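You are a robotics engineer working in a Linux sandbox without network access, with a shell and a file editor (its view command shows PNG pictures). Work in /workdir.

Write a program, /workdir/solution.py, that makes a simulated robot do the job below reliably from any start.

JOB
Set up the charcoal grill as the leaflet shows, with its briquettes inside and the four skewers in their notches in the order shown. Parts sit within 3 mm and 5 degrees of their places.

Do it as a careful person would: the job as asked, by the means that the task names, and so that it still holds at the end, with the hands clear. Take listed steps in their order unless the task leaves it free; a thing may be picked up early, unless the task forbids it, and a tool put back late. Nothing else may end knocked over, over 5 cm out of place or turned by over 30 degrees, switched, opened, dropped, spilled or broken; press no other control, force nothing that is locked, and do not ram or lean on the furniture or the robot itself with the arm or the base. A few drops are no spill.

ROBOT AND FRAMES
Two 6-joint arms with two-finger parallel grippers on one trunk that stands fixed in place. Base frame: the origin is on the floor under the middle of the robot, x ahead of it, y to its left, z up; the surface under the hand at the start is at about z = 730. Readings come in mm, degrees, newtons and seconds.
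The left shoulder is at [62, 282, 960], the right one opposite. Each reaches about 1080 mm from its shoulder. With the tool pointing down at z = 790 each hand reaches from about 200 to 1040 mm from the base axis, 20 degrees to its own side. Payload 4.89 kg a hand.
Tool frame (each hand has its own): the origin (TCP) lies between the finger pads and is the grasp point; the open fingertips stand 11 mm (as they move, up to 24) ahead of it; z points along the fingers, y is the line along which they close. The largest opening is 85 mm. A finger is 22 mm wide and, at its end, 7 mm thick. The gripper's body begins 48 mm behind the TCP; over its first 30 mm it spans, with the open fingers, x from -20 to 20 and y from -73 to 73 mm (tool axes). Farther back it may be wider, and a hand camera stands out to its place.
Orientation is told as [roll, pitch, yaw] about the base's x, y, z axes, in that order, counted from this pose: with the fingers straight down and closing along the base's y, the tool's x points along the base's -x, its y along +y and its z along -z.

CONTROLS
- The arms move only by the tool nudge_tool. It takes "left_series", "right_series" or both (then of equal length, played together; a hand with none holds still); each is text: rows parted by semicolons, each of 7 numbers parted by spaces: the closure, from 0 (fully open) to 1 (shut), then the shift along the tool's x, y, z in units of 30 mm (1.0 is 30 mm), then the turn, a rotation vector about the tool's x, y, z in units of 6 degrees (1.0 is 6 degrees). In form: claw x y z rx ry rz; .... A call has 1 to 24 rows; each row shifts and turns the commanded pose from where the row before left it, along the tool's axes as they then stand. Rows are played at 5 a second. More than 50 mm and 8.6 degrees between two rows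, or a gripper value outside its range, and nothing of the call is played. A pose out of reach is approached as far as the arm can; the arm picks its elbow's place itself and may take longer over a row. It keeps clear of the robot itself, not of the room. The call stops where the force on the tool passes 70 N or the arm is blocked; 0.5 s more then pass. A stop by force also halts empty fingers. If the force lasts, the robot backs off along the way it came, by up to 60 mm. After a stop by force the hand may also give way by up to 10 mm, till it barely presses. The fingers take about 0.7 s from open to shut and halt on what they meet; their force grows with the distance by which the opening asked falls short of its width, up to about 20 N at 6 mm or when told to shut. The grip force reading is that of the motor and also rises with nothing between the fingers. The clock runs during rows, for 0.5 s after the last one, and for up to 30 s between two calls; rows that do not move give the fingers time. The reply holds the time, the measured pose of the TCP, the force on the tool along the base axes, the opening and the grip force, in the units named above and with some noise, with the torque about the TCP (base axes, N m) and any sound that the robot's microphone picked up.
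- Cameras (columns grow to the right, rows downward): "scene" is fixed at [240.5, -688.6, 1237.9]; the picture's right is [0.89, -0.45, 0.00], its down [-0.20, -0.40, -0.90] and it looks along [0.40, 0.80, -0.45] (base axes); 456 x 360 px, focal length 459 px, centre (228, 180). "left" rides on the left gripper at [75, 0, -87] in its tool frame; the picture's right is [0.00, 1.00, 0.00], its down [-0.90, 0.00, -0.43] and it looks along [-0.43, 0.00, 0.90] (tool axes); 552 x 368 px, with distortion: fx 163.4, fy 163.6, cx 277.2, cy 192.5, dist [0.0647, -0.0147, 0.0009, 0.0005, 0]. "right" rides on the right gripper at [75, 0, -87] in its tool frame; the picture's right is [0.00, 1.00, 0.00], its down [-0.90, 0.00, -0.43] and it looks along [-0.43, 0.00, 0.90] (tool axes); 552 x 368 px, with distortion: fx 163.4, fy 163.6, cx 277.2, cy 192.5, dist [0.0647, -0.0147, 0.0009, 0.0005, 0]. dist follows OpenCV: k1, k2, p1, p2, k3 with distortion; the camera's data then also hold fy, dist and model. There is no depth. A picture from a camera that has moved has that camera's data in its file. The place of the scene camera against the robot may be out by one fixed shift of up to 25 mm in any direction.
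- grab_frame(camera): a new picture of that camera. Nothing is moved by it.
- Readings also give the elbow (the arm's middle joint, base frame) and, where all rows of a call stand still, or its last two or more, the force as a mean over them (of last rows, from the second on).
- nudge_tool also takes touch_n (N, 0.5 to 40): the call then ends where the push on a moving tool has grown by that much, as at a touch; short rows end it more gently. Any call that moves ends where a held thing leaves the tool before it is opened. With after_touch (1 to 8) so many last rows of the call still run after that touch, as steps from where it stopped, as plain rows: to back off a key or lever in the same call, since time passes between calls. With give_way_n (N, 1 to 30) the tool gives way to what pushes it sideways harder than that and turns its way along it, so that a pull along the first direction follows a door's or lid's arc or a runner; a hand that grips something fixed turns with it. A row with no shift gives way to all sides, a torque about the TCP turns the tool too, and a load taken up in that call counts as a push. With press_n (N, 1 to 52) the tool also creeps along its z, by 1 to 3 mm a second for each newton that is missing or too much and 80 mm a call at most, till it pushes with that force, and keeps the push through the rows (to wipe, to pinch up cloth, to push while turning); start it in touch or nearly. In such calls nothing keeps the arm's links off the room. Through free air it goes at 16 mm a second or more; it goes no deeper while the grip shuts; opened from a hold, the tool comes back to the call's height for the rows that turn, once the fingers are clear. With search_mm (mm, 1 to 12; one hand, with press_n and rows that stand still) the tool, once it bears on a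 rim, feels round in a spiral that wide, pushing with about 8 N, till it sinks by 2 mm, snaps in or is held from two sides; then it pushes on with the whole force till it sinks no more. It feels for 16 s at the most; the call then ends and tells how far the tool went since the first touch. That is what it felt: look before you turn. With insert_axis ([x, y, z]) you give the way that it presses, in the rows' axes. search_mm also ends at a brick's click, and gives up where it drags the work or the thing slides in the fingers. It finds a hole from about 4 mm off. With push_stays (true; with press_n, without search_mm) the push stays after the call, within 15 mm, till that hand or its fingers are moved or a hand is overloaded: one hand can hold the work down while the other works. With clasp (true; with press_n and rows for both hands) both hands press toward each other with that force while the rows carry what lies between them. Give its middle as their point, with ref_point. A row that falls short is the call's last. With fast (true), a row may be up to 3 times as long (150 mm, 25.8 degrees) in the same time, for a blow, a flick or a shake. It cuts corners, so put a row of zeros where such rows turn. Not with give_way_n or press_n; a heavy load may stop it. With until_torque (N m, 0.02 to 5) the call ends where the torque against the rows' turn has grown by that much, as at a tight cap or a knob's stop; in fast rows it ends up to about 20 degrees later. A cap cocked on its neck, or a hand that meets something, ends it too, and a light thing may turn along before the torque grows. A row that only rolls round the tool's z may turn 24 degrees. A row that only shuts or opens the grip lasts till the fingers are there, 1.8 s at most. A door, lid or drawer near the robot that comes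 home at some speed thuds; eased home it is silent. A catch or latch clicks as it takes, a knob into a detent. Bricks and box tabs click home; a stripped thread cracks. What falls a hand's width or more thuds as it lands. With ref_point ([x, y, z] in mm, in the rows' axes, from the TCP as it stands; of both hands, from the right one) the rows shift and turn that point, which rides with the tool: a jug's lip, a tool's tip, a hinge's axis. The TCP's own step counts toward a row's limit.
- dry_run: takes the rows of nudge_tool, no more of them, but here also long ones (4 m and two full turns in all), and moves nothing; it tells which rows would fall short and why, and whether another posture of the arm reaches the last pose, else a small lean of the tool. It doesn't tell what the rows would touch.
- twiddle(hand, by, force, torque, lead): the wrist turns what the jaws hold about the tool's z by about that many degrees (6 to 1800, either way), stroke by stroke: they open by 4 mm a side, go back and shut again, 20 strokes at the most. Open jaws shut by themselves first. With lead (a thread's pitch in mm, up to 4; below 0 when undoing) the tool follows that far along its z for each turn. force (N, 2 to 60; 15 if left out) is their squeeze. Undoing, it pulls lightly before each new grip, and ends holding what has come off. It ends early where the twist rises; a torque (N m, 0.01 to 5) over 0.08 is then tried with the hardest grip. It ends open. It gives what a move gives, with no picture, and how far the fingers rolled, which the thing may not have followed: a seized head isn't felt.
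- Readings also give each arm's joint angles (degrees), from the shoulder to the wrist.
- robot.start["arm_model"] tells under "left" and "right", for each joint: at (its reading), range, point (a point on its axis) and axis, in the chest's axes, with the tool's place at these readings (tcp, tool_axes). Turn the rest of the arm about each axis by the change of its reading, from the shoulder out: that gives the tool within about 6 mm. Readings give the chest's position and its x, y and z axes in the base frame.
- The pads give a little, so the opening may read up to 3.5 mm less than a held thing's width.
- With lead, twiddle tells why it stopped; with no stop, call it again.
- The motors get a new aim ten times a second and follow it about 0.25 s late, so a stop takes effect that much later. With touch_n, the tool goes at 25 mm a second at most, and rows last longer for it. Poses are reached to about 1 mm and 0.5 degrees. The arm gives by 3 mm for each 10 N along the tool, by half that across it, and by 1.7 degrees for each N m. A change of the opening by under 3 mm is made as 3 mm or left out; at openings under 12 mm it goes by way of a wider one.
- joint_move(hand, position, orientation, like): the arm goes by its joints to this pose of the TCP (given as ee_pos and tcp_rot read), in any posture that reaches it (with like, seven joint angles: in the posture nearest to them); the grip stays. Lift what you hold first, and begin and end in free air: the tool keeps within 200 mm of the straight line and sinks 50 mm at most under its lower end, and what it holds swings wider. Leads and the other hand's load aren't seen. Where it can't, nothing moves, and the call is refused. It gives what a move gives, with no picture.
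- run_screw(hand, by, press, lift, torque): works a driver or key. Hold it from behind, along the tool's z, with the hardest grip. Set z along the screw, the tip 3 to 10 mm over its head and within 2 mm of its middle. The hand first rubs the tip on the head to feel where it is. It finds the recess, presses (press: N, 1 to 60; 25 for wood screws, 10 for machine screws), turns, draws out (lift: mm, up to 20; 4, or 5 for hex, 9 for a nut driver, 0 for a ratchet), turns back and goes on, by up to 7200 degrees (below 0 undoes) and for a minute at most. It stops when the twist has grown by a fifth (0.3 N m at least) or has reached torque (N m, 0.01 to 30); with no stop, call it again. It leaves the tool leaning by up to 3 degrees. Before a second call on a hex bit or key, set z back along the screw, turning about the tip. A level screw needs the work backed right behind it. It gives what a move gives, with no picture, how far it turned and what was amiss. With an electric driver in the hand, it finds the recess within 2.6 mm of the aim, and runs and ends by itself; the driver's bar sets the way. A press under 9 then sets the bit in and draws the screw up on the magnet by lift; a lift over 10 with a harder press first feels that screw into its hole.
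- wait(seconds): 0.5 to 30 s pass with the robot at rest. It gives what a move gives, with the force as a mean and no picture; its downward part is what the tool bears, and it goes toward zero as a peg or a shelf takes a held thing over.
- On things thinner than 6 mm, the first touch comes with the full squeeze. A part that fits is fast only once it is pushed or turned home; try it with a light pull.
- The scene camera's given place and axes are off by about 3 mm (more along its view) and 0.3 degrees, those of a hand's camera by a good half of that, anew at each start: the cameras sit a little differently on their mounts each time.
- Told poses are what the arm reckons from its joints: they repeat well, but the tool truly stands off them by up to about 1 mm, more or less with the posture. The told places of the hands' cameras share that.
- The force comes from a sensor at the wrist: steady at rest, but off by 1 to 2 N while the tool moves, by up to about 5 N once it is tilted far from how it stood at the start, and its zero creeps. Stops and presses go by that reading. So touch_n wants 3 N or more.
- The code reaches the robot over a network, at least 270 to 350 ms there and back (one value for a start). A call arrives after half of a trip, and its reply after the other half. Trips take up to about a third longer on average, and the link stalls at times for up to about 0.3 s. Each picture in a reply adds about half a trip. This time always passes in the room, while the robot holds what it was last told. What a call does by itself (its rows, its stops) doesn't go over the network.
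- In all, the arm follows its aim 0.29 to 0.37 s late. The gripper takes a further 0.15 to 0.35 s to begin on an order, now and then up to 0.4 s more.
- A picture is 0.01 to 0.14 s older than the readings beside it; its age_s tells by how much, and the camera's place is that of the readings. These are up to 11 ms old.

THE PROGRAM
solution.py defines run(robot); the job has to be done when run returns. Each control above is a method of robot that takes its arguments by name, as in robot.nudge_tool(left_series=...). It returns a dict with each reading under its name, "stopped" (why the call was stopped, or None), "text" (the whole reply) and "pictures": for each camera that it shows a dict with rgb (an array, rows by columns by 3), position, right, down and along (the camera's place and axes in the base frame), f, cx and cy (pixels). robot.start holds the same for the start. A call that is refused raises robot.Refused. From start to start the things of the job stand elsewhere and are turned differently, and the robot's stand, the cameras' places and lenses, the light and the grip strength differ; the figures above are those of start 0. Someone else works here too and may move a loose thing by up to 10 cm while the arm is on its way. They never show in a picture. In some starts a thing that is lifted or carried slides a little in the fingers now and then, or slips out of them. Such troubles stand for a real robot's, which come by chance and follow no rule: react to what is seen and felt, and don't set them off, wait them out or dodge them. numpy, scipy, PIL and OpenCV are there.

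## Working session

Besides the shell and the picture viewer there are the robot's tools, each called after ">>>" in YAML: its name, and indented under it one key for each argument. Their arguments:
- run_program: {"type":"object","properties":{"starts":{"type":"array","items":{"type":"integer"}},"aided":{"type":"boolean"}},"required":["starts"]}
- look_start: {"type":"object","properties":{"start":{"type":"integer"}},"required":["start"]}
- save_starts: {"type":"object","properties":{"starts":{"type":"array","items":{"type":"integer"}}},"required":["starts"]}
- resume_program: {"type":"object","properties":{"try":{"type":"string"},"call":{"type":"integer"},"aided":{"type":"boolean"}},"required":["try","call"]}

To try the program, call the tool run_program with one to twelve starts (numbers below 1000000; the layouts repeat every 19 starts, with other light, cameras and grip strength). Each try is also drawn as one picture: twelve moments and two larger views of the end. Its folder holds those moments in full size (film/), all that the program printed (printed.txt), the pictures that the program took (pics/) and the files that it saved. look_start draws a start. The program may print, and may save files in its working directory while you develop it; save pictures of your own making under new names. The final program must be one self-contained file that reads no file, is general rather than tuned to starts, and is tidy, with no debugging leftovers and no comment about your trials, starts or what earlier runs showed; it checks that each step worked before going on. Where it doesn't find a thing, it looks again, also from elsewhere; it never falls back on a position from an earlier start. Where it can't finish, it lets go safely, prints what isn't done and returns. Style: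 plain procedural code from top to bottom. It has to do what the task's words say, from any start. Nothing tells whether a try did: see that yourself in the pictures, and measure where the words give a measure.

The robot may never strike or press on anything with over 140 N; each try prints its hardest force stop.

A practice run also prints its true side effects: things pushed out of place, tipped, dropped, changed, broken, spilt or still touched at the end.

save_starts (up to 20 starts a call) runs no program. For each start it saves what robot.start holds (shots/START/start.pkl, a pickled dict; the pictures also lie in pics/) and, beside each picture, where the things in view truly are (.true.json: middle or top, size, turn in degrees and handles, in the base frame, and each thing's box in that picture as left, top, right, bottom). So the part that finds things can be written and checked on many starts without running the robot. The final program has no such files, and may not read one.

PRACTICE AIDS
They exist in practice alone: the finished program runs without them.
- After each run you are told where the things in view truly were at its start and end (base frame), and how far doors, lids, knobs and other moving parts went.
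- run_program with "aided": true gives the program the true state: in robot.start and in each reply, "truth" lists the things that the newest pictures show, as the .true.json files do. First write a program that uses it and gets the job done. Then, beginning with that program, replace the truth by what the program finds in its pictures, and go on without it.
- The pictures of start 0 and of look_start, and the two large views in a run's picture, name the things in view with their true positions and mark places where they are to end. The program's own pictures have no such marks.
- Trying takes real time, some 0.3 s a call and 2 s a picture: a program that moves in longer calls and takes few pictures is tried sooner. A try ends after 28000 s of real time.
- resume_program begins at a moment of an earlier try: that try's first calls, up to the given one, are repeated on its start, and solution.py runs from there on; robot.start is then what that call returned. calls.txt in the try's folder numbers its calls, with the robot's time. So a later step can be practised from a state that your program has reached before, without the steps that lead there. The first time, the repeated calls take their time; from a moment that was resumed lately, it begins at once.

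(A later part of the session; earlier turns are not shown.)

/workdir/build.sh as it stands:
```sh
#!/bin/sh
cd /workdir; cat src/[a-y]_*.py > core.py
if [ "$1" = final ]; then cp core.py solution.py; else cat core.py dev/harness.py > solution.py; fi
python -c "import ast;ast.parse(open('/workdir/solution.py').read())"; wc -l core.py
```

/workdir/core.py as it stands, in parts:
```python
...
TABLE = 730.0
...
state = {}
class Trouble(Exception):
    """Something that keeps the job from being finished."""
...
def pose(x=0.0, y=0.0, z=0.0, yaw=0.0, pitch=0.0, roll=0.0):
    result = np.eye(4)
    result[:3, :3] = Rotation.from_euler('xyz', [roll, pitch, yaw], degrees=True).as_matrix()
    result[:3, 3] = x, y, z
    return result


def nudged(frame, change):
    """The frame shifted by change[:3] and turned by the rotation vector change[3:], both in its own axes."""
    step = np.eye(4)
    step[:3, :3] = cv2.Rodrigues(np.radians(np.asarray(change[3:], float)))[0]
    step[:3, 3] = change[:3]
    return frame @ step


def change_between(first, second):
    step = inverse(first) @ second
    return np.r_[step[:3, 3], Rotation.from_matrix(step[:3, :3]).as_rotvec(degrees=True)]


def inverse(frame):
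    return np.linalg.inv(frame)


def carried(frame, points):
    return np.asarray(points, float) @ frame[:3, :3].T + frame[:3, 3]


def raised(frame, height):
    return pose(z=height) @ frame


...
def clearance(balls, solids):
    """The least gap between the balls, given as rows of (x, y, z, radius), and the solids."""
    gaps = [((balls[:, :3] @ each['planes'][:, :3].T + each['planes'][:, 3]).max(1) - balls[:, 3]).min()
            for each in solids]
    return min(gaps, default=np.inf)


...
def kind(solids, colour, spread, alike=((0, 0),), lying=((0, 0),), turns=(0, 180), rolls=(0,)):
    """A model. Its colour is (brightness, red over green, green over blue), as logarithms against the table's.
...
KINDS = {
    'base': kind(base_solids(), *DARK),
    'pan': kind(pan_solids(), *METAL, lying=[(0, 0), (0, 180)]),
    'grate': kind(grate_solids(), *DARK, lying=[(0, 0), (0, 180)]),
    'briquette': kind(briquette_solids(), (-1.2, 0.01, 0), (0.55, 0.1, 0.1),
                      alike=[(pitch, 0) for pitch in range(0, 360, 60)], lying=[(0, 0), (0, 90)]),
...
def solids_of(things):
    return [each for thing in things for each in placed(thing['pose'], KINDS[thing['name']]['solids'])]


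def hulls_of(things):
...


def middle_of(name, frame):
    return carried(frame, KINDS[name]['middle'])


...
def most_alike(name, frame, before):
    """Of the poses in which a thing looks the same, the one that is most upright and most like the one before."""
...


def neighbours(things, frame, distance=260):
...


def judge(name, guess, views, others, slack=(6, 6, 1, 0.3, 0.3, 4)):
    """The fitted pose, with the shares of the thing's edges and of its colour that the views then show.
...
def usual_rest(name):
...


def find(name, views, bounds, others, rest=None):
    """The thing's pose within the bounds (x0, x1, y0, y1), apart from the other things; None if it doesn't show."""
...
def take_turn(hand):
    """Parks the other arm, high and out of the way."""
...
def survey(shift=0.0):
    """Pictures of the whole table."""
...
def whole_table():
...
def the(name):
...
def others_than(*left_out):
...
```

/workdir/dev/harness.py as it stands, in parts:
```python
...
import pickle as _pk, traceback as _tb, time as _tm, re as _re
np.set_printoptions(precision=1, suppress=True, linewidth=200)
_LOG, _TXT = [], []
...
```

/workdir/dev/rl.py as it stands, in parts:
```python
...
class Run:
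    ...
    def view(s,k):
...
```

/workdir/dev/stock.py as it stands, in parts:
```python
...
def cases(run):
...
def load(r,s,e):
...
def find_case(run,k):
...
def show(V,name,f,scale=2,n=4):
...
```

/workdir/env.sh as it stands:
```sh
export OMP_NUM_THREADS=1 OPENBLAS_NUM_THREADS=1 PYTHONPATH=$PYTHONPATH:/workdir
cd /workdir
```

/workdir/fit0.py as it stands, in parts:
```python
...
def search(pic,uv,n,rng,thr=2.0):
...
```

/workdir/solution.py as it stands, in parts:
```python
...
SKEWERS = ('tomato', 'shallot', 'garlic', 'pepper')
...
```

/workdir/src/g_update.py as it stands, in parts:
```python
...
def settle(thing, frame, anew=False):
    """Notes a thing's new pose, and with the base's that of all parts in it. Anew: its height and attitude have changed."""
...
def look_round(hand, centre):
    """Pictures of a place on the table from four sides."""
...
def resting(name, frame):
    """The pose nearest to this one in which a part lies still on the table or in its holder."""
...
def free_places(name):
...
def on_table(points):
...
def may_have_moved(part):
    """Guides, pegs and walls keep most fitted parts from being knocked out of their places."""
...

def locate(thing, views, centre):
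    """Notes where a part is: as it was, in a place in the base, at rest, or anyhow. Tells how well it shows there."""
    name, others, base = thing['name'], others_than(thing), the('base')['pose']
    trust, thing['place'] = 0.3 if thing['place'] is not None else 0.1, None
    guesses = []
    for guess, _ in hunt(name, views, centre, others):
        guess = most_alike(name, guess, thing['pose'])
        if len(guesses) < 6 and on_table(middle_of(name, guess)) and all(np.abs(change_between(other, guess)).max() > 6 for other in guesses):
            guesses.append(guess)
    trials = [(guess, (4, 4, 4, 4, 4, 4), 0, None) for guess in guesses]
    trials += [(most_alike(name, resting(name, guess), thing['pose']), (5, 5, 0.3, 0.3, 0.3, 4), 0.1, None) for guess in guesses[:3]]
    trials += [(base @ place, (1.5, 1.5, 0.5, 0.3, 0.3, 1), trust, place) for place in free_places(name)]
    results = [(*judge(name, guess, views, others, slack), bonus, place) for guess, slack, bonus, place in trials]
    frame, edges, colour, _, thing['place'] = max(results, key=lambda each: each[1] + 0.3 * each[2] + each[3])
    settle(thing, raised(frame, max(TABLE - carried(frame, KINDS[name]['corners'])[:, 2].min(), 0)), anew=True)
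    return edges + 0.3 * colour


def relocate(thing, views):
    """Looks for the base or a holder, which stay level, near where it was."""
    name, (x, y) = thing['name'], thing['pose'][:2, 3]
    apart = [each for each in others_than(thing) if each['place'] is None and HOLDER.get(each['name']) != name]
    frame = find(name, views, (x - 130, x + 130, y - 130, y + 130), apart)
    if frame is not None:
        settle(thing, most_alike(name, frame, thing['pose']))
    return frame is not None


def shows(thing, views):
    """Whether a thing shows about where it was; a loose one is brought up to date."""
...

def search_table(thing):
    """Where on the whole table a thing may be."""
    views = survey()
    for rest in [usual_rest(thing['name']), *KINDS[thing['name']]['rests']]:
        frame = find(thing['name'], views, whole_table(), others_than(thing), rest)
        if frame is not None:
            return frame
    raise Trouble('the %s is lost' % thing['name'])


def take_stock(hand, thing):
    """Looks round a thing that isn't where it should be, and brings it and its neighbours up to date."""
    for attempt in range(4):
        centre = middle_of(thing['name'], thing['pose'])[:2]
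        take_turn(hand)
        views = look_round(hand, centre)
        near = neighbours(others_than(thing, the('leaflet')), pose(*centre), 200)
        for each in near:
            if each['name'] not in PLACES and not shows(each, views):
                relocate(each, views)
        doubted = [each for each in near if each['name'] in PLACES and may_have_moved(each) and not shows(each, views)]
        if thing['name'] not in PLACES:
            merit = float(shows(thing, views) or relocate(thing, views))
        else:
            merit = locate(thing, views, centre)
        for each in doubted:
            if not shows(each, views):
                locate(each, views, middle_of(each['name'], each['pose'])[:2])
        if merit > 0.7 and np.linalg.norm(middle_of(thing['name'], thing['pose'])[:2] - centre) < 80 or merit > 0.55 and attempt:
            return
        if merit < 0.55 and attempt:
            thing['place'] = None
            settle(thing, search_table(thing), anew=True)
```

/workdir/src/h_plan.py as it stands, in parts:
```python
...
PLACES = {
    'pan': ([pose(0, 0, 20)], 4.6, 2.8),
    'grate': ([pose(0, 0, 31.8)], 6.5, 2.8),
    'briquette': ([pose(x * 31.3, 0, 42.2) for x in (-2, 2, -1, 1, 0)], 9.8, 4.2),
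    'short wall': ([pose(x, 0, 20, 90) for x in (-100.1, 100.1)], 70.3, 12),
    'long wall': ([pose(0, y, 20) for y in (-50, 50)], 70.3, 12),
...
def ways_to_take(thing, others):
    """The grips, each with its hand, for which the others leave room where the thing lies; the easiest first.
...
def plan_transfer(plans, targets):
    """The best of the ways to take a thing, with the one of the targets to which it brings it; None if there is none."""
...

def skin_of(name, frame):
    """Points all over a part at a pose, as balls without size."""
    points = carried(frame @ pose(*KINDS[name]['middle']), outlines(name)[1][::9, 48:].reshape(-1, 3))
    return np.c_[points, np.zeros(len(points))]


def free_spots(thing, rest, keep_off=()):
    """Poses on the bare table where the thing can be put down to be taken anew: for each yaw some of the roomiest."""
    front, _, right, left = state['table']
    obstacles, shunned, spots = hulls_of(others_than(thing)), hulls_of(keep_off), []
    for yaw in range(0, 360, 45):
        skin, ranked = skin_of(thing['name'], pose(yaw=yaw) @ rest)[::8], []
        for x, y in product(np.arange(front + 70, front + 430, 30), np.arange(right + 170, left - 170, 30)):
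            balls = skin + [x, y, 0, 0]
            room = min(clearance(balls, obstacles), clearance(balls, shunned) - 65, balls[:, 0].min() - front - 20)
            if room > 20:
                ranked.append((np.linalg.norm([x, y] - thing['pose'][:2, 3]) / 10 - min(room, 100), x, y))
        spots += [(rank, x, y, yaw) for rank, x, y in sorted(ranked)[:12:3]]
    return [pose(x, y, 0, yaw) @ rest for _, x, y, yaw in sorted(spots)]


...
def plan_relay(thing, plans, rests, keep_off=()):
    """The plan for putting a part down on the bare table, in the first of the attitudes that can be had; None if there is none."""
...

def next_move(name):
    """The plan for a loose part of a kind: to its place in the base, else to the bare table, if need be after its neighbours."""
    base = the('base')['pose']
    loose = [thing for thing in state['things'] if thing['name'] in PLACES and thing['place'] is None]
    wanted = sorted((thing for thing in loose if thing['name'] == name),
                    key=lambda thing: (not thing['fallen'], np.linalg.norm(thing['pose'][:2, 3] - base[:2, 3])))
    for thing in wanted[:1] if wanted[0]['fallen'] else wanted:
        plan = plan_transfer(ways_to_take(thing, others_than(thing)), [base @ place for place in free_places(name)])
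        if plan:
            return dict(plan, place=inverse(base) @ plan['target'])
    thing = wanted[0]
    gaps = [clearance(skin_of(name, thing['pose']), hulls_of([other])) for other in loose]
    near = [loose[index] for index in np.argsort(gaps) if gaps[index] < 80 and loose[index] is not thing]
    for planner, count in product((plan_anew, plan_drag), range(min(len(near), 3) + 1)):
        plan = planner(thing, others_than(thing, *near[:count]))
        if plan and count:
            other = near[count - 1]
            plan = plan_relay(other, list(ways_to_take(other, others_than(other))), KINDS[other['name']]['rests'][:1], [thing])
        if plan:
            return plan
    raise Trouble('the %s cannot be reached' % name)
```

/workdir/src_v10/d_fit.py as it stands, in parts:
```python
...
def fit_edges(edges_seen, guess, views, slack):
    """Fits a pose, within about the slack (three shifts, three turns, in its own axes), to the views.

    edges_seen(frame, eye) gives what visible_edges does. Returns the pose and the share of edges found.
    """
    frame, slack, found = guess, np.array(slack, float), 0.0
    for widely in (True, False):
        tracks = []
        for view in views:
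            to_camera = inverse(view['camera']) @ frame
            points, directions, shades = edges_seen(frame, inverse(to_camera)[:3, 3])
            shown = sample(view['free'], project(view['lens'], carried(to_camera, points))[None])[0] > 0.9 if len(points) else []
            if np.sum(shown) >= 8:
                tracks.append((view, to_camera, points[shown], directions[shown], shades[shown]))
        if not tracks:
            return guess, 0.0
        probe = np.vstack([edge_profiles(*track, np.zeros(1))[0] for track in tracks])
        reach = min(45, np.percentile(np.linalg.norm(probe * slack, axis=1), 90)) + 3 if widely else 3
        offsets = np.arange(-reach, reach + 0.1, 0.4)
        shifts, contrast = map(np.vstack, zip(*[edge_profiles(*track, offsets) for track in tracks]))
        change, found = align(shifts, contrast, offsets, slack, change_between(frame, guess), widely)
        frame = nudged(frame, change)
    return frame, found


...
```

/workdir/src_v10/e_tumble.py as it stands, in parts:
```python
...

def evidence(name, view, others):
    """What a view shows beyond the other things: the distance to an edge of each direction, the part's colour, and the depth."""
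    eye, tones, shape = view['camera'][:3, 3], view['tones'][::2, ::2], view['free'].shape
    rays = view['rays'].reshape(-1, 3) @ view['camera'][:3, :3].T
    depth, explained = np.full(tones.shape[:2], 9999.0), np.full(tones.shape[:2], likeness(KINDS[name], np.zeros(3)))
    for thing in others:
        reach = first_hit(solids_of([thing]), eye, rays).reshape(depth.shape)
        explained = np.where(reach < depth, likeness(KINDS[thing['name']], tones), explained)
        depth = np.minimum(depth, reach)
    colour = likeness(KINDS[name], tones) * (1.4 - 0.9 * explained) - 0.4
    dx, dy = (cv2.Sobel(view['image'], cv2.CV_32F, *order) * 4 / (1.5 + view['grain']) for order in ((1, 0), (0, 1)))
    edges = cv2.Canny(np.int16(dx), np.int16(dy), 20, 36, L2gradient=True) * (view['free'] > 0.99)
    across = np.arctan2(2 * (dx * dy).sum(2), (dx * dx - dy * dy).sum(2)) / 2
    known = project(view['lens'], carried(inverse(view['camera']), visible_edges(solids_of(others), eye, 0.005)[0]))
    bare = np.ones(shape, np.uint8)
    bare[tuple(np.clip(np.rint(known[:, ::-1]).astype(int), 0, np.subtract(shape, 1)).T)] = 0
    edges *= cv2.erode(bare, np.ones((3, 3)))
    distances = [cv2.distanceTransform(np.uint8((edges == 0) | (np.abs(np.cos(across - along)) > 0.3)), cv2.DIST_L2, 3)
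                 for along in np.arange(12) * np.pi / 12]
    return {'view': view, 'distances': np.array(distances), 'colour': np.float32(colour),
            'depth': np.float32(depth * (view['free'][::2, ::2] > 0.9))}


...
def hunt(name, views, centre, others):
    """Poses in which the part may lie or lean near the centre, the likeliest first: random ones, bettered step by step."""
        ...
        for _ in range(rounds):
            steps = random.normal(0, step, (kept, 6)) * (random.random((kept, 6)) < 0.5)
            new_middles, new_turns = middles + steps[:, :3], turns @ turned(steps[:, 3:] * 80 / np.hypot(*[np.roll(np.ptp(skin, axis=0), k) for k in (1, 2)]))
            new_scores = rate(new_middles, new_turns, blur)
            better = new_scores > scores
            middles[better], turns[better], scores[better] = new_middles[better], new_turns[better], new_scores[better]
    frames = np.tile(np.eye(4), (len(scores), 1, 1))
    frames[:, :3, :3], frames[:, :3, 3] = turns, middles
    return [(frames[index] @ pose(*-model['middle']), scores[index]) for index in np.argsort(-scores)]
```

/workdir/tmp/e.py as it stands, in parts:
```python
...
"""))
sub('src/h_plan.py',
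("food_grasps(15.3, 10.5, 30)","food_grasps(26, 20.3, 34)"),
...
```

```bash
cd /workdir && . ./env.sh && cat > dev/merits.py <<'EOF'
import re,glob,sys,collections,numpy as np
R=collections.defaultdict(list)
for pat in sys.argv[1:]:
  for f in sorted(glob.glob('runs/%s/log.txt'%pat)):
    was=False
    for l in open(f):
        if ' locate ' in l: was='placed' in l
        m=re.search(r'LOCATED (\D+) ([\d.]+) \[[^]]*\] (placed)? ?ERR \[([^]]*)\]',l)
        if m and not was:
            e=np.linalg.norm([float(x) for x in m[4].split()]); R[(m[1] if m[1] not in('tomato','shallot','garlic','pepper') else 'skewer','ok' if e<6 else 'BAD')].append(float(m[2]))
for k in sorted(R): v=sorted(R[k]); print(k,len(v),v[:8] if k[1]=='ok' else v[-10:])
EOF
python dev/merits.py '019*' '021*'; for s in 402 403 408; do grep -B7 -A3 "blocked\|DRAG" runs/021_start$s/log.txt | grep -v " look \|judge4" | cut -c1-170 | head -24; done
```

```text
('briquette', 'BAD') 29 [0.62, 0.63, 0.63, 0.63, 0.63, 0.65, 0.69, 0.94, 1.04, 1.14]
('briquette', 'ok') 39 [0.85, 0.88, 0.91, 0.96, 0.97, 0.99, 1.01, 1.03]
('grate', 'ok') 10 [0.93, 0.93, 0.97, 0.98, 1.02, 1.05, 1.1, 1.11]
('long wall', 'BAD') 4 [0.89, 0.93, 1.01, 1.14]
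('long wall', 'ok') 33 [0.9, 0.91, 0.94, 0.95, 0.98, 0.99, 0.99, 1.0]
('pan', 'BAD') 2 [0.61, 0.69]
('pan', 'ok') 12 [0.55, 0.67, 0.78, 0.84, 0.88, 0.93, 0.95, 0.96]
('rail', 'ok') 19 [0.96, 0.97, 1.01, 1.01, 1.02, 1.03, 1.04, 1.04]
('short wall', 'BAD') 20 [0.63, 0.63, 0.65, 0.67, 0.67, 0.68, 0.68, 0.69, 0.71, 0.71]
('short wall', 'ok') 33 [0.87, 0.92, 0.94, 0.94, 0.96, 0.98, 0.99, 1.01]
('skewer', 'ok') 9 [0.87, 0.96, 0.98, 1.02, 1.02, 1.05, 1.05, 1.08]
[118 253s]     fit briquette d [0.2 -0. -6. -0. -3.2 0.1] 0.93 ERR [-0.1 0.3 1.1] -0.2 tilt 2/3.4
[118 253s]     fit briquette d [1. 0. -0.2 -0. -1.5 0.1] 0.94 ERR [1. 0.4 -0.2] -0.2 tilt 2/1.7
[118 253s]     fit briquette d [2.4 0. 5.5 -0. 2.2 0. ] 0.78 ERR [3.3 0.4 -2.4] -0.2 tilt 2/2.0
[118 253s]     fit briquette d [0. 0. 1. 0. -0.3 -0.1] 0.64 ERR [0.2 0.4 -15. ] -0.3 tilt 2/0.5
[118 253s]   HELD briquette False d [0. 0. 0. 0. -0. -0.] w 56.0 F 30.0 nominal ERR [0.4 0.3 7. ] -0.3 tilt 2/0.2
[118 253s]     fit base d [1.2 -0.1 -1.2 -0.1 -0.1 0. ] 0.83 ERR [-0.1 -0.5 -0.6] -0.5 tilt 0/0.1
[120 255s]    call left {'touch_n': 7} [669.7, 211.0, 807.2] F [-0.2, 0.4, 1.1] w 56.0 TOUCH 10 
[121 259s]  insert -> blocked
[124 270s]    call left {'touch_n': 6} [953.9, 193.7, 765.5] F [-0.7, 0.4, 0.7] w 56.0 TOUCH 10 
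[124 273s]  let go at [86.6 -286.9 8.1 -0. 0.3 -70.3] F [-0.7, 0.4, 0.7]
[127 279s]  set_down -> None
--
[438 1006s]     fit long wall d [-1.7 -0.1 0.4 0. 1.7 0.1] 0.87 ERR [-3.8 1.2 0.8] 0.1 tilt 2/3.9
[438 1006s]     fit long wall d [-2. -0.1 7.2 0. 1.7 0.1] 0.88 ERR [-3.8 1.2 0.6] 0.2 tilt 2/4.0
[438 1006s]     fit long wall d [4.4 0.1 8.9 -0.1 -4.7 -0.3] 0.70 ERR [-1.5 1.5 -5.6] -0.3 tilt 2/2.5
[438 1006s]     fit long wall d [-1. 0.4 8.2 -0.2 -0.1 -0.1] 0.41 ERR [-3.4 1.9 -14.3] 0.0 tilt 2/2.1
[438 1006s]   HELD long wall True d [-0. -0.1 0.2 0.1 0.2 0.1] w 10.1 F 29.8 nominal ERR [-3.1 1.3 0.5] 0.1 tilt 2/2.2
[438 1006s]     fit base d [-0.3 -0. -0.2 0. 0.1 -0.1] 0.86 ERR [-1.9 -1.4 0.4] -0.5 tilt 0/0.1
[440 1008s]    call left {'touch_n': 7} [611.5, 159.2, 888.1] F [-0.5, 1.8, 0.2] w 10.1 TOUCH 11 
[441 1013s]  insert -> blocked
[444 1024s]    call left {'touch_n': 6} [659.1, 418.7, 803.3] F [-0.4, 0.2, -2.7] w 10.1 TOUCH 11 
[444 1027s]  let go at [265.5 38.2 7.3 0.8 0.2 -126.5] F [-0.4, 0.2, -2.7]
[447 1033s]  set_down -> None
[310 730s]  LOCATED long wall 0.89 [656. 171.2 735. 90. -0. -89.1] ERR [-2.6 -13. -0.1] 0.9 tilt 71/90.0
[310 730s] !! STOCK -> long wall [656. 171.2 735. 90. -0. -89.1] ERR [-2.6 -13. -0.1] 0.9 tilt 71/90.0
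[310 730s] ==== plan DRAG RELAY long wall [656. 171.2 735. 90. -0. -89.1] left [621. 170.6 764.5 0. 0. -150. ] [2.3 -140. ]
[316 781s]    call left {'touch_n': 5} [620.6, 169.2, 780.8] F [-0.2, -1.4, 1.0] w 0.0 TOUCH 3 
[317 788s] !! FELL SHORT
[319 793s] !! TAKE STOCK long wall [658.3 31.2 735. 90. -0. -89.1]
--
[407 1065s]     fit long wall d [-5.5 0.1 -5.1 -0.1 1. -0.1] 0.96 ERR [-4.2 -0.9 -10.2] 0.1 tilt 178/3.5
[407 1065s]     fit long wall d [1.8 0.1 -1.6 -0.1 -0.8 -0.1] 0.86 ERR [1.8 -0.8 -13.7] 0.1 tilt 178/1.6
[407 1065s]     fit long wall d [0.4 0.1 5.1 -0.1 -0.9 -0.1] 0.86 ERR [0.6 -0.8 -15. ] 0.1 tilt 178/1.6
[407 1065s]     fit long wall d [-1.7 0.1 10.9 -0. -0.4 -0. ] 0.85 ERR [-0.7 -0.8 -17.1] 0.1 tilt 178/2.1
[407 1065s]   HELD long wall True d [-0.2 0. 0.1 -0. 0. -0.1] w 9.9 F 39.4 nominal ERR [0.4 -1. -5. ] 0.1 tilt 178/2.5
[407 1065s]     fit base d [0.6 0.2 -0.7 -0. -0.2 0. ] 0.84 ERR [2.2 -1.5 -0.1] 0.2 tilt 0/0.2
[409 1067s]    call left {'touch_n': 7} [565.0, 184.4, 882.0] F [0.4, -0.8, -1.2] w 9.9 TOUCH 19 
[410 1074s]  insert -> blocked
[414 1092s]  let go at [278.2 -46. -3.6 0. -0.2 93.8] F [-0.3, -1.5, -2.6]
[417 1098s]  set_down -> None
[417 1098s] ==== plan long wall [746.8 143.7 736.8 -0. 0.1 -81.3] left across 10 tilts 0 0 to [-0. -50. 180.] 3.0
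```

```bash
cd /workdir && . ./env.sh && python - <<'EOF'
import re,glob,numpy as np
for f in sorted(glob.glob('runs/019*/log.txt')+glob.glob('runs/021*/log.txt')):
    was=False;n=0
    for l in open(f):
        if ' locate ' in l: was='placed' in l
        m=re.search(r'LOCATED (\D+) ([\d.]+) \[[^]]*\] (placed)? ?ERR \[([^]]*)\]',l)
        if m and not was and np.linalg.norm([float(x) for x in m[4].split()])>6 and not('411' in f and m[1]=='briquette') or m and m[1]=='pan' and float(m[2])<0.8:
            n+=1
            if n<4: print(f[5:17],l.strip()[:140])
EOF
awk -F'[][ ]' '$2>=296 && $2<=345' runs/021_start408/log.txt | cut -c1-165 | grep -v "    fit\| look \|judge4 [bs]" | head -44
```

```text
019_start312 [144 374s]  LOCATED briquette 0.94 [509.4 161.8 772.1 0.1 0.1 -85.2] placed ERR [-29. -1.2 -0.2] -0.2 tilt 0/0.2
019_start315 [54 134s]  LOCATED pan 0.67 [396.6 321.6 748.4 -180. -0. 55.3] ERR [0.3 3. -0.4] 0.3 tilt 180/0.0
019_start315 [64 175s]  LOCATED pan 0.55 [394.7 325.6 730.8 -0. -0. -125.4] ERR [-2.5 -0.9 0.8] -0.4 tilt 180/0.0
019_start315 [76 219s]  LOCATED pan 0.61 [398.8 326.9 747.5 -179.9 -0. 55.3] ERR [5.9 1.7 0.5] 0.3 tilt 180/0.1
019_start316 [280 628s]  LOCATED long wall 1.01 [650. 225.5 736.5 -0.1 -0.1 -90. ] ERR [-0.6 8.1 -1.5] -0.0 tilt 15/0.1
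019_start317 [51 133s]  LOCATED pan 0.78 [540.6 297.7 729.8 -0.1 -0.1 2.7] ERR [-0.5 -1.2 -0.3] -0.3 tilt 0/0.1
019_start318 [245 598s]  LOCATED short wall 0.68 [605.9 109.5 735.4 -0. -0. -89.6] ERR [1.4 -10.1 -2.6] 0.4 tilt 0/0.0
019_start318 [327 810s]  LOCATED long wall 0.93 [551.9 162.3 793.1 0.7 15.4 -93.4] ERR [6.9 0.2 -2.5] -0.4 tilt 15/15.5
019_start319 [1097 2751s]  LOCATED short wall 0.71 [722.1 350. 755.6 -47.3 -10. 81.9] ERR [2.6 -25.8 17.7] 3.9 tilt 71/48.1
019_start319 [1116 2836s]  LOCATED short wall 0.67 [728.5 357.9 745.5 -28.7 -4.2 86.4] ERR [7. -30.2 15. ] 8.4 tilt 71/29.0
019_start319 [1127 2884s]  LOCATED short wall 0.58 [707. 350.6 738.2 -0. -0. 85.6] ERR [-1.2 -15.1 25.2] 7.6 tilt 71/0.0
019_start321 [607 1630s]  LOCATED briquette 0.56 [285.5 96.2 757.8 -90. -0. -26.2] ERR [-339.4 26.2 -167.2] 62.8 tilt 0/90.0
019_start321 [618 1686s]  LOCATED briquette 0.60 [145.6 201.1 734.5 -1.6 32.4 -0.5] ERR [-414.6 36.1 -309.5] 87.5 tilt 0/32.5
021_start406 [395 922s]  LOCATED long wall 1.14 [804.3 102.7 737.6 -0.1 0.2 -96.6] ERR [0.4 0.4 -10.3] 0.4 tilt 0/0.2
021_start408 [310 730s]  LOCATED long wall 0.89 [656. 171.2 735. 90. -0. -89.1] ERR [-2.6 -13. -0.1] 0.9 tilt 71/90.0
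[296 698s]  pick_up -> True
[297 698s]   HELD long wall True d [-0.1 -0. -0.2 0. -0.1 -0.1] w 9.9 F 39.9 nominal ERR [-0.2 -0.4 0.1] -0.3 tilt 0/0.3
[298 698s]    call left {} [566.0, 170.7, 927.2] F [-0.4, -1.2, -0.1] w 22.5 ['heard: thud']
[298 698s] !! DROPPED long wall row 5 [566.0, 170.7, 927.2]
[298 701s]  let go at [3.2 -51.4 131.8 0.2 2.6 179.7] F [-0.4, -1.2, -0.1]
[301 707s] !! TAKE STOCK long wall [566.4 173.7 730. 0.2 2.5 -93.9]
[310 730s]   judge4 rack d [-1.6 0.4 0.6 -0. 0. 0.1] 0.49 0.70 [706.3 137.4 730.6 -0. 0. -81.8]
[310 730s]   judge4 rack d [0.5 0.1 1.1 -0. -0.1 -0.6] 0.48 0.59 [706.3 137.2 731.1 -0. -0.1 -81.6]
[310 730s]   judge4 rack d [2. 1.9 -0.7 0. 0. -0.6] 0.29 0.01 [828.4 106. 729.3 0. 0. -81.6]
[310 730s]   judge4 rack d [0.5 1.3 -0.3 0. 0. 1.9] 0.26 0.01 [827.6 187.5 729.7 0. 0. -79.1]
[310 730s]   judge4 rack d [1.9 0.3 0.1 -0. -0. 0.2] 0.22 0.07 [578. 5.1 730.1 -0. -0. -26.8]
[310 730s] find rack [706.3 137.2 731.1 -0. -0.1 -81.6]
[310 730s]   judge4 long wall d [-0.2 1.4 -0. -0.1 0. 0.5] 0.79 0.93 ERR [0.4 1.2 -0. ] 0.5 tilt 0/0.1 [747.2 141.7 738. -0.1 0. -81.5]
[310 730s]  locate long wall [566.4 173.7 730. 0.2 2.5 -93.9] 
[310 730s]   judge4 long wall d [1.6 -1.4 -2.1 -4.6 -0.4 1.6] 0.60 0.94 ERR [-1. 0.3 -0.5] -0.3 tilt 71/70.1 [587.7 169.3 735.7 -70.1 0.8 -90.3]
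[310 730s]   judge4 long wall d [1.5 -3.5 -2.3 0.8 -1.8 -1.9] 0.49 0.85 ERR [-0.5 6.2 -5.9] -1.3 tilt 71/87.5 [662.1 167.3 752.4 87.5 3.4 -91.3]
[310 730s]   judge4 long wall d [0.5 4.3 -6. 2.2 -2.9 -1.8] 0.66 0.93 ERR [-2.3 2. 0.8] -0.4 tilt 71/76.2 [588.3 170.7 738. -76.2 0.6 -90.4]
[310 730s]   judge4 long wall d [1.9 2.9 -3.1 -3.5 -1.7 -3.3] 0.60 0.92 ERR [-0.6 -3.9 2.8] -0.3 tilt 71/67.1 [589.8 169.2 739.1 -67.1 2.8 -90.3]
[310 730s]   judge4 long wall d [-0.1 -3.5 -1.1 2.7 -1.4 -0.4] 0.54 0.87 ERR [-1.9 5.8 -4.2] -0.4 tilt 71/82.5 [660.7 169.6 748.6 82.5 -1.7 -90.4]
[310 730s]   judge4 long wall d [0.6 4.2 -3.5 0.6 -0.7 2.9] 0.49 0.89 ERR [-2.5 -1.4 4.4] -1.0 tilt 71/89.0 [590.5 171. 748.9 -89. 2.9 -91. ]
[310 730s]   judge4 long wall d [-1.6 0. 1.1 -0. 2.1 0. ] 0.61 0.95 ERR [-2.6 -13. -0.1] 0.9 tilt 71/90.0 [656. 171.2 735. 90. -0. -89.1]
[310 730s]   judge4 long wall d [-2. 0. 2.7 -0. -0.4 -0. ] 0.60 0.95 ERR [-2.6 -13. -1.3] 0.1 tilt 71/90.0 [657.3 170.7 735. 90. 0. -89.9]
[310 730s]   judge4 long wall d [-3.6 0. 5.2 -0. 2.9 0. ] 0.55 0.95 ERR [-2.6 -13. -1.5] -0.0 tilt 71/90.0 [657.4 170.6 735. 90. -0. -90. ]
[310 730s]   judge4 long wall d [0.7 1.6 -0.1 0. -0.1 0.4] 0.48 0.18 ERR [0.6 57. 36.9] -3.3 tilt 71/0.2 [564.1 171.9 749.7 -0.2 0. 86.7]
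[310 730s]   judge4 long wall d [-0.6 -1.8 0. -0.1 -0. 0.1] 0.50 0.18 ERR [-0.3 -57.3 36.9] -3.5 tilt 71/0.2 [563.8 171.8 749.8 0.1 -0.1 -93.5]
[310 730s]   judge4 long wall d [0.6 -2.3 0.2 -0.3 -0.1 0. ] 0.43 0.00 ERR [0.2 153.1 38.1] -3.6 tilt 71/0.5 [468.2 177.8 749.7 -0.5 0. 86.4]
[310 730s]   judge4 long wall d [-0.6 2.1 0.3 0. 0.1 -0.7] 0.41 0.00 ERR [1.7 -153.3 37.3] -4.4 tilt 71/0.2 [468. 177.9 749.7 0.2 0. -94.4]
[310 730s]  LOCATED long wall 0.89 [656. 171.2 735. 90. -0. -89.1] ERR [-2.6 -13. -0.1] 0.9 tilt 71/90.0
[310 730s] !! STOCK -> long wall [656. 171.2 735. 90. -0. -89.1] ERR [-2.6 -13. -0.1] 0.9 tilt 71/90.0
[310 730s] ==== plan DRAG RELAY long wall [656. 171.2 735. 90. -0. -89.1] left [621. 170.6 764.5 0. 0. -150. ] [2.3 -140. ]
[316 781s]    call left {'touch_n': 5} [620.6, 169.2, 780.8] F [-0.2, -1.4, 1.0] w 0.0 TOUCH 3 
[317 788s] !! FELL SHORT
[319 793s] !! TAKE STOCK long wall [658.3 31.2 735. 90. -0. -89.1]
[328 814s]   judge4 rack d [0.2 -0. 0.4 -0. 0.1 -0.1] 0.70 0.82 [706.3 137. 730.4 -0. 0.1 -81.7]
[328 814s]   judge4 pepper d [-0.3 1.1 0.8 -0. -0.1 1. ] 0.70 0.62 [505. -109.6 758.8 -0. -0.1 -15.1]
[328 814s]   judge4 long wall d [-2. -0. -1.2 -0. 0.1 0.2] 0.72 0.95 ERR [-2.5 1.2 -1.2] 0.7 tilt 0/0.1 [746.8 143.7 736.8 -0. 0.1 -81.3]
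[328 814s]  locate long wall [658.3 31.2 735. 90. -0. -89.1] 
[328 814s]   judge4 long wall d [-2.3 -3.3 2.9 -1.9 2.1 -0. ] 0.65 0.91 ERR [0.2 6.2 -1.9] -0.8 tilt 90/78.6 [656.6 67.6 748.4 101.4 0.7 -81.8]
[328 814s]   judge4 long wall d [0.1 -5.6 0.1 -5.6 0.4 -0.3] 0.58 0.85 ERR [-0.3 12.7 -7.1] -1.7 tilt 90/75.1 [659.2 66.7 758.1 104.9 3.3 -82.7]
[328 814s]   judge4 long wall d [1.2 -3.1 -1.5 -1. -0.2 -0.1] 0.54 0.85 ERR [-1.5 12.4 -0.2] -0.0 tilt 90/89.0 [656.6 67.9 748.2 91.1 8.8 -81. ]
[328 814s]   judge4 long wall d [3.6 -3.8 -0.6 3.8 -1.6 1.3] 0.59 0.88 ERR [-0.7 8.3 0.8] -0.7 tilt 90/86.2 [656.3 68.1 741. 86.2 5.2 -81.7]
[328 814s]   judge4 long wall d [-0.7 -3.9 1.9 0.6 2.6 3.4] 0.62 0.87 ERR [-0.1 10.9 -5.7] -1.3 tilt 90/75.6 [658.5 67.2 755.7 104.4 2.3 -82.3]
[328 814s]   judge4 long wall d [-3.5 -4.2 1. -2.6 1.9 -3.8] 0.58 0.86 ERR [3.9 8.2 -4.5] -2.6 tilt 90/84.8 [660.9 62.3 746.3 95.2 5.8 -83.6]
[328 814s]   judge4 long wall d [-2.9 -0.1 2. -0.2 2.8 -0.2] 0.70 0.94 ERR [0.2 -0. -0.9] -0.1 tilt 90/89.8 [657.5 68.4 734.9 89.8 0.2 -81.1]
```

```bash
cd /workdir && . ./env.sh && cat > /tmp/e5.py <<'EOF'
from dev.sub import sub
sub('src/d_fit.py',("""        frame = nudged(frame, change)
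    return frame, found
""","""        frame = nudged(frame, change)
    return frame, found * min(len(shifts) / 40, 1)
"""),
("Returns the pose and the share of edges found.","Returns the pose and the share of edges found,\n    which counts for less where few are in view."),
("    frame, slack, found = guess, np.array(slack, float), 0.0\n","    frame, slack = guess, np.array(slack, float)\n"))
s=open('src/g_update.py').read()
i=s.index('def locate('); j=s.index('def relocate(')
s=s[:i]+'''def locate(thing, views, centre):
    """Notes where a part near the centre is: in a place in the base, at rest, or anyhow. Tells how well it shows there."""
    name, others, base = thing['name'], others_than(thing), the('base')['pose']
    trust, thing['place'] = 0.3 if thing['place'] is not None else 0.1, None
    guesses = []
    for guess in hunt(name, views, centre, others):
        guess = most_alike(name, guess, thing['pose'])
        if on_table(middle_of(name, guess)) and all(np.abs(change_between(other, guess)).max() > 6 for other in guesses):
            guesses.append(guess)
    trials = [(guess, (4, 4, 4, 4, 4, 4), 0, None) for guess in guesses[:6]]
    trials += [(most_alike(name, resting(name, guess), thing['pose']), (5, 5, 0.3, 0.3, 0.3, 4), 0.1, None)
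               for guess in guesses[:3]]
    trials += [(base @ place, (1.5, 1.5, 0.5, 0.3, 0.3, 1), trust, place) for place in free_places(name)
               if np.linalg.norm((base @ place)[:2, 3] - centre) < 140]
    results = [(0, 0, thing['pose'], None)]
    for guess, slack, bonus, place in trials:
        frame, edges, colour = judge(name, guess, views, others, slack)
        overlap = max(-2 - clearance(skin_of(name, frame), solids_of(others)), 0) if place is None else 0
        results.append((edges + 0.3 * colour + bonus - overlap / 20, edges + 0.3 * colour, frame, place))
    _, merit, frame, thing['place'] = max(results, key=lambda result: result[0])
    settle(thing, raised(frame, max(TABLE - carried(frame, KINDS[name]['corners'])[:, 2].min(), 0)), anew=True)
    return merit


'''+s[j:]
i=s.index('def search_table(')
s=s[:i]+'''def search_table(thing):
    """Notes where on the whole table a thing may be."""
    views = survey()
    for rest in [usual_rest(thing['name']), *KINDS[thing['name']]['rests']]:
        frame = find(thing['name'], views, whole_table(), others_than(thing), rest)
        if frame is not None:
            thing['place'] = None
            settle(thing, frame, anew=True)
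            return


def take_stock(hand, thing):
    """Looks round a thing that isn't where it should be, and brings it and its neighbours up to date."""
    findings = []
    for attempt in range(4):
        if attempt == 2:
            search_table(thing)
        centre = middle_of(thing['name'], thing['pose'])[:2]
        take_turn(hand)
        views = look_round(hand, centre)
        near = neighbours(others_than(thing, the('leaflet')), pose(*centre), 200)
        for each in near:
            if each['name'] not in PLACES and not shows(each, views):
                relocate(each, views)
        doubted = [each for each in near if each['name'] in PLACES and may_have_moved(each) and not shows(each, views)]
        merit = locate(thing, views, centre) if thing['name'] in PLACES else shows(thing, views) or relocate(thing, views)
        for each in doubted:
            if not shows(each, views):
                locate(each, views, middle_of(each['name'], each['pose'])[:2])
        if merit > 0.75 and (attempt or np.linalg.norm(middle_of(thing['name'], thing['pose'])[:2] - centre) < 80):
            return
        findings.append((merit, dict(thing)))
    merit, likeliest = max(findings, key=lambda finding: finding[0])
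    if merit < 0.55:
        raise Trouble('the %s is lost' % thing['name'])
    thing.update(likeliest)
'''
open('src/g_update.py','w').write(s)
sub('src/e_tumble.py',("return [(frames[index] @ pose(*-model['middle']), scores[index]) for index in np.argsort(-scores)]","return frames[np.argsort(-scores)] @ pose(*-model['middle'])"))
s=open('src/h_plan.py').read()
i=s.index('def skin_of('); j=s.index('def free_spots('); f=s[i:j]; open('src/h_plan.py','w').write(s[:i]+s[j:])
sub('src/e_tumble.py',("def evidence(",f+"def evidence("))
s=open('src/h_plan.py').read()
i=s.index('def next_move(')
s=s[:i]+'''def plan_setback(thing, loose):
    """The plan for a part that can't go straight to its place: onto the bare table, if need be after its neighbours."""
    gaps = [clearance(skin_of(thing['name'], thing['pose']), hulls_of([other])) for other in loose]
    near = [loose[index] for index in np.argsort(gaps) if gaps[index] < 80 and loose[index] is not thing][:3]
    for planner, count in product((plan_anew, plan_drag), range(len(near) + 1)):
        plan = planner(thing, others_than(thing, *near[:count]))
        if plan and count:
            other = near[count - 1]
            plan = plan_relay(other, list(ways_to_take(other, others_than(other))), KINDS[other['name']]['rests'][:1], [thing])
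        if plan:
            return plan
    raise Trouble('the %s cannot be reached' % thing['name'])


def next_move(name):
    """The plan for a loose part of a kind. Parts of other kinds that have fallen onto the base are cleared off it first."""
    base = the('base')
    loose = [thing for thing in state['things'] if thing['name'] in PLACES and thing['place'] is None]
    for thing in loose:
        if thing['name'] != name and thing['fallen'] and clearance(skin_of(thing['name'], thing['pose']), hulls_of([base])) < 0:
            return plan_setback(thing, loose)
    wanted = sorted((thing for thing in loose if thing['name'] == name),
                    key=lambda thing: (not thing['fallen'], np.linalg.norm(thing['pose'][:2, 3] - base['pose'][:2, 3])))
    for thing in wanted[:1] if wanted[0]['fallen'] else wanted:
        plan = plan_transfer(ways_to_take(thing, others_than(thing)), [base['pose'] @ place for place in free_places(name)])
        if plan:
            return dict(plan, place=inverse(base['pose']) @ plan['target'])
    return plan_setback(wanted[0], loose)
'''
open('src/h_plan.py','w').write(s)
EOF
python /tmp/e5.py && ./build.sh && cat > dev/relocate.py <<'EOF'
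"""Replays the first locate of every take_stock in the runs; prints those that end off the truth or differ in merit."""
from dev.stock import *
for run in sys.argv[1:]:
    for r,s,e in cases(run):
        t,V,after=load(r,s,e); V=V[:4]
        if t['name'] not in PLACES or len(V)<4: continue
        c=middle_of(t['name'],t['pose'])[:2]
        for a,b in zip(state['things'],after):
            if a is not t and a['name'] not in PLACES: settle(a,b['pose'])
        m=locate(t,V,c); T=[x for v in V for x in v['truth'] if NAMES.get(x['name'])==t['name']]
        err=min([np.linalg.norm(np.array(x['centre'])-middle_of(t['name'],t['pose'])) for x in T],default=-1)
        print(run[-3:],s['k'],t['name'],'%.2f err %.1f'%(m,err),'placed'*(t['place'] is not None),'<<<'*int(err>4 or m<0.8),flush=True)
EOF
(timeout 570 python dev/relocate.py 021_start40{0,1,2,3,4} > tmp/c1.txt 2>&1 & timeout 570 python dev/relocate.py 021_start40{5,6,7,8,9} 021_start410 > tmp/c2.txt 2>&1; wait; cat tmp/c1.txt tmp/c2.txt | wc -l;  cat tmp/c1.txt tmp/c2.txt | grep "<<<\|Error")
```

```text
1573 core.py
61
408 301 long wall 0.90 err 13.2  <<<
410 343 long wall 1.13 err 4.6  <<<
```

```bash
cd /workdir && . ./env.sh && python - <<'EOF'
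from dev.stock import *
r,s,e=find_case('021_start408',310) if 0 else next(c for c in cases('021_start408') if c[1]['k']==301)
t,V,after=load(r,s,e); V=V[:4]
for a,b in zip(state['things'],after):
    if a is not t and a['name'] not in PLACES: settle(a,b['pose'])
m=locate(t,V,middle_of(t['name'],t['pose'])[:2]); print(m,t['pose'].round(1)); print(clearance(skin_of(t['name'],t['pose']),solids_of(others_than(t))))
cv2.imwrite('tmp/m.png',np.hstack(show(V,t['name'],t['pose'])))
EOF
```

```text
0.8997295340827711 [[  0.    0.   -1.  656.3]
 [ -1.   -0.   -0.  171.1]
 [ -0.    1.    0.  735. ]
 [  0.    0.    0.    1. ]]
-3.9125914959622605
```

View /workdir/tmp/m.png

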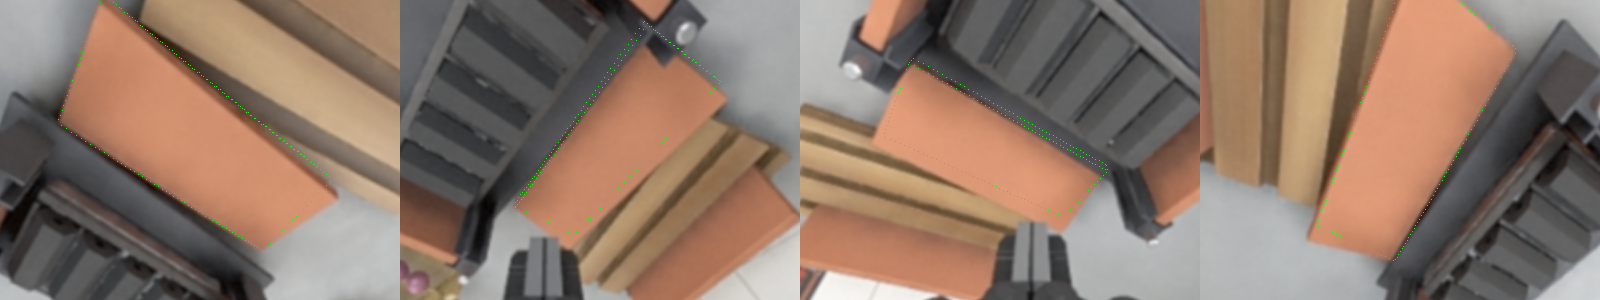

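```bash
cd /workdir && . ./env.sh && sed -i 's|bonus - overlap / 20|bonus - overlap / 10|' src/g_update.py && sed -i "s/^np.set_printoptions/import warnings as _w; _w.filterwarnings('ignore', 'Gimbal')\nnp.set_printoptions/" dev/harness.py && cat > dev/brief.sh <<'EOF'
#!/bin/sh
for d in runs/$1*; do echo "${d#runs/}: $(awk '/DROPPED/{printf " |D:%s", $5} /left the tool/{printf " SLIP(%s)", cur} /==== plan/{ cur=$5; if ($0 ~ /DRAG/) printf " drag"; else if ($0 ~ /RELAY/) {match($0,/across [0-9.]+/); printf " r%s", substr($0,RSTART+7,RLENGTH-7)} } /pick_up -> False/{printf " pf(%s)", cur} /blocked/{printf " blk(%s)", cur} /gone/{printf " gone"} /TROUBLE|Error/{printf " TROUBLE"}' $d/log.txt)"; done
EOF
chmod +x dev/brief.sh; ./build.sh && cat >> solution.py <<'EOF'
_INJECT = ([('pan', 'grate', 'briquette', 'rail'), ('briquette', 'rail', *SKEWERS), ('pan', 'grate', *SKEWERS)], {'briquette': 0.6, 'pan': 1, 'grate': 1, 'rail': 1, **{n: 1 for n in SKEWERS}})
EOF
```

```text
1573 core.py
```

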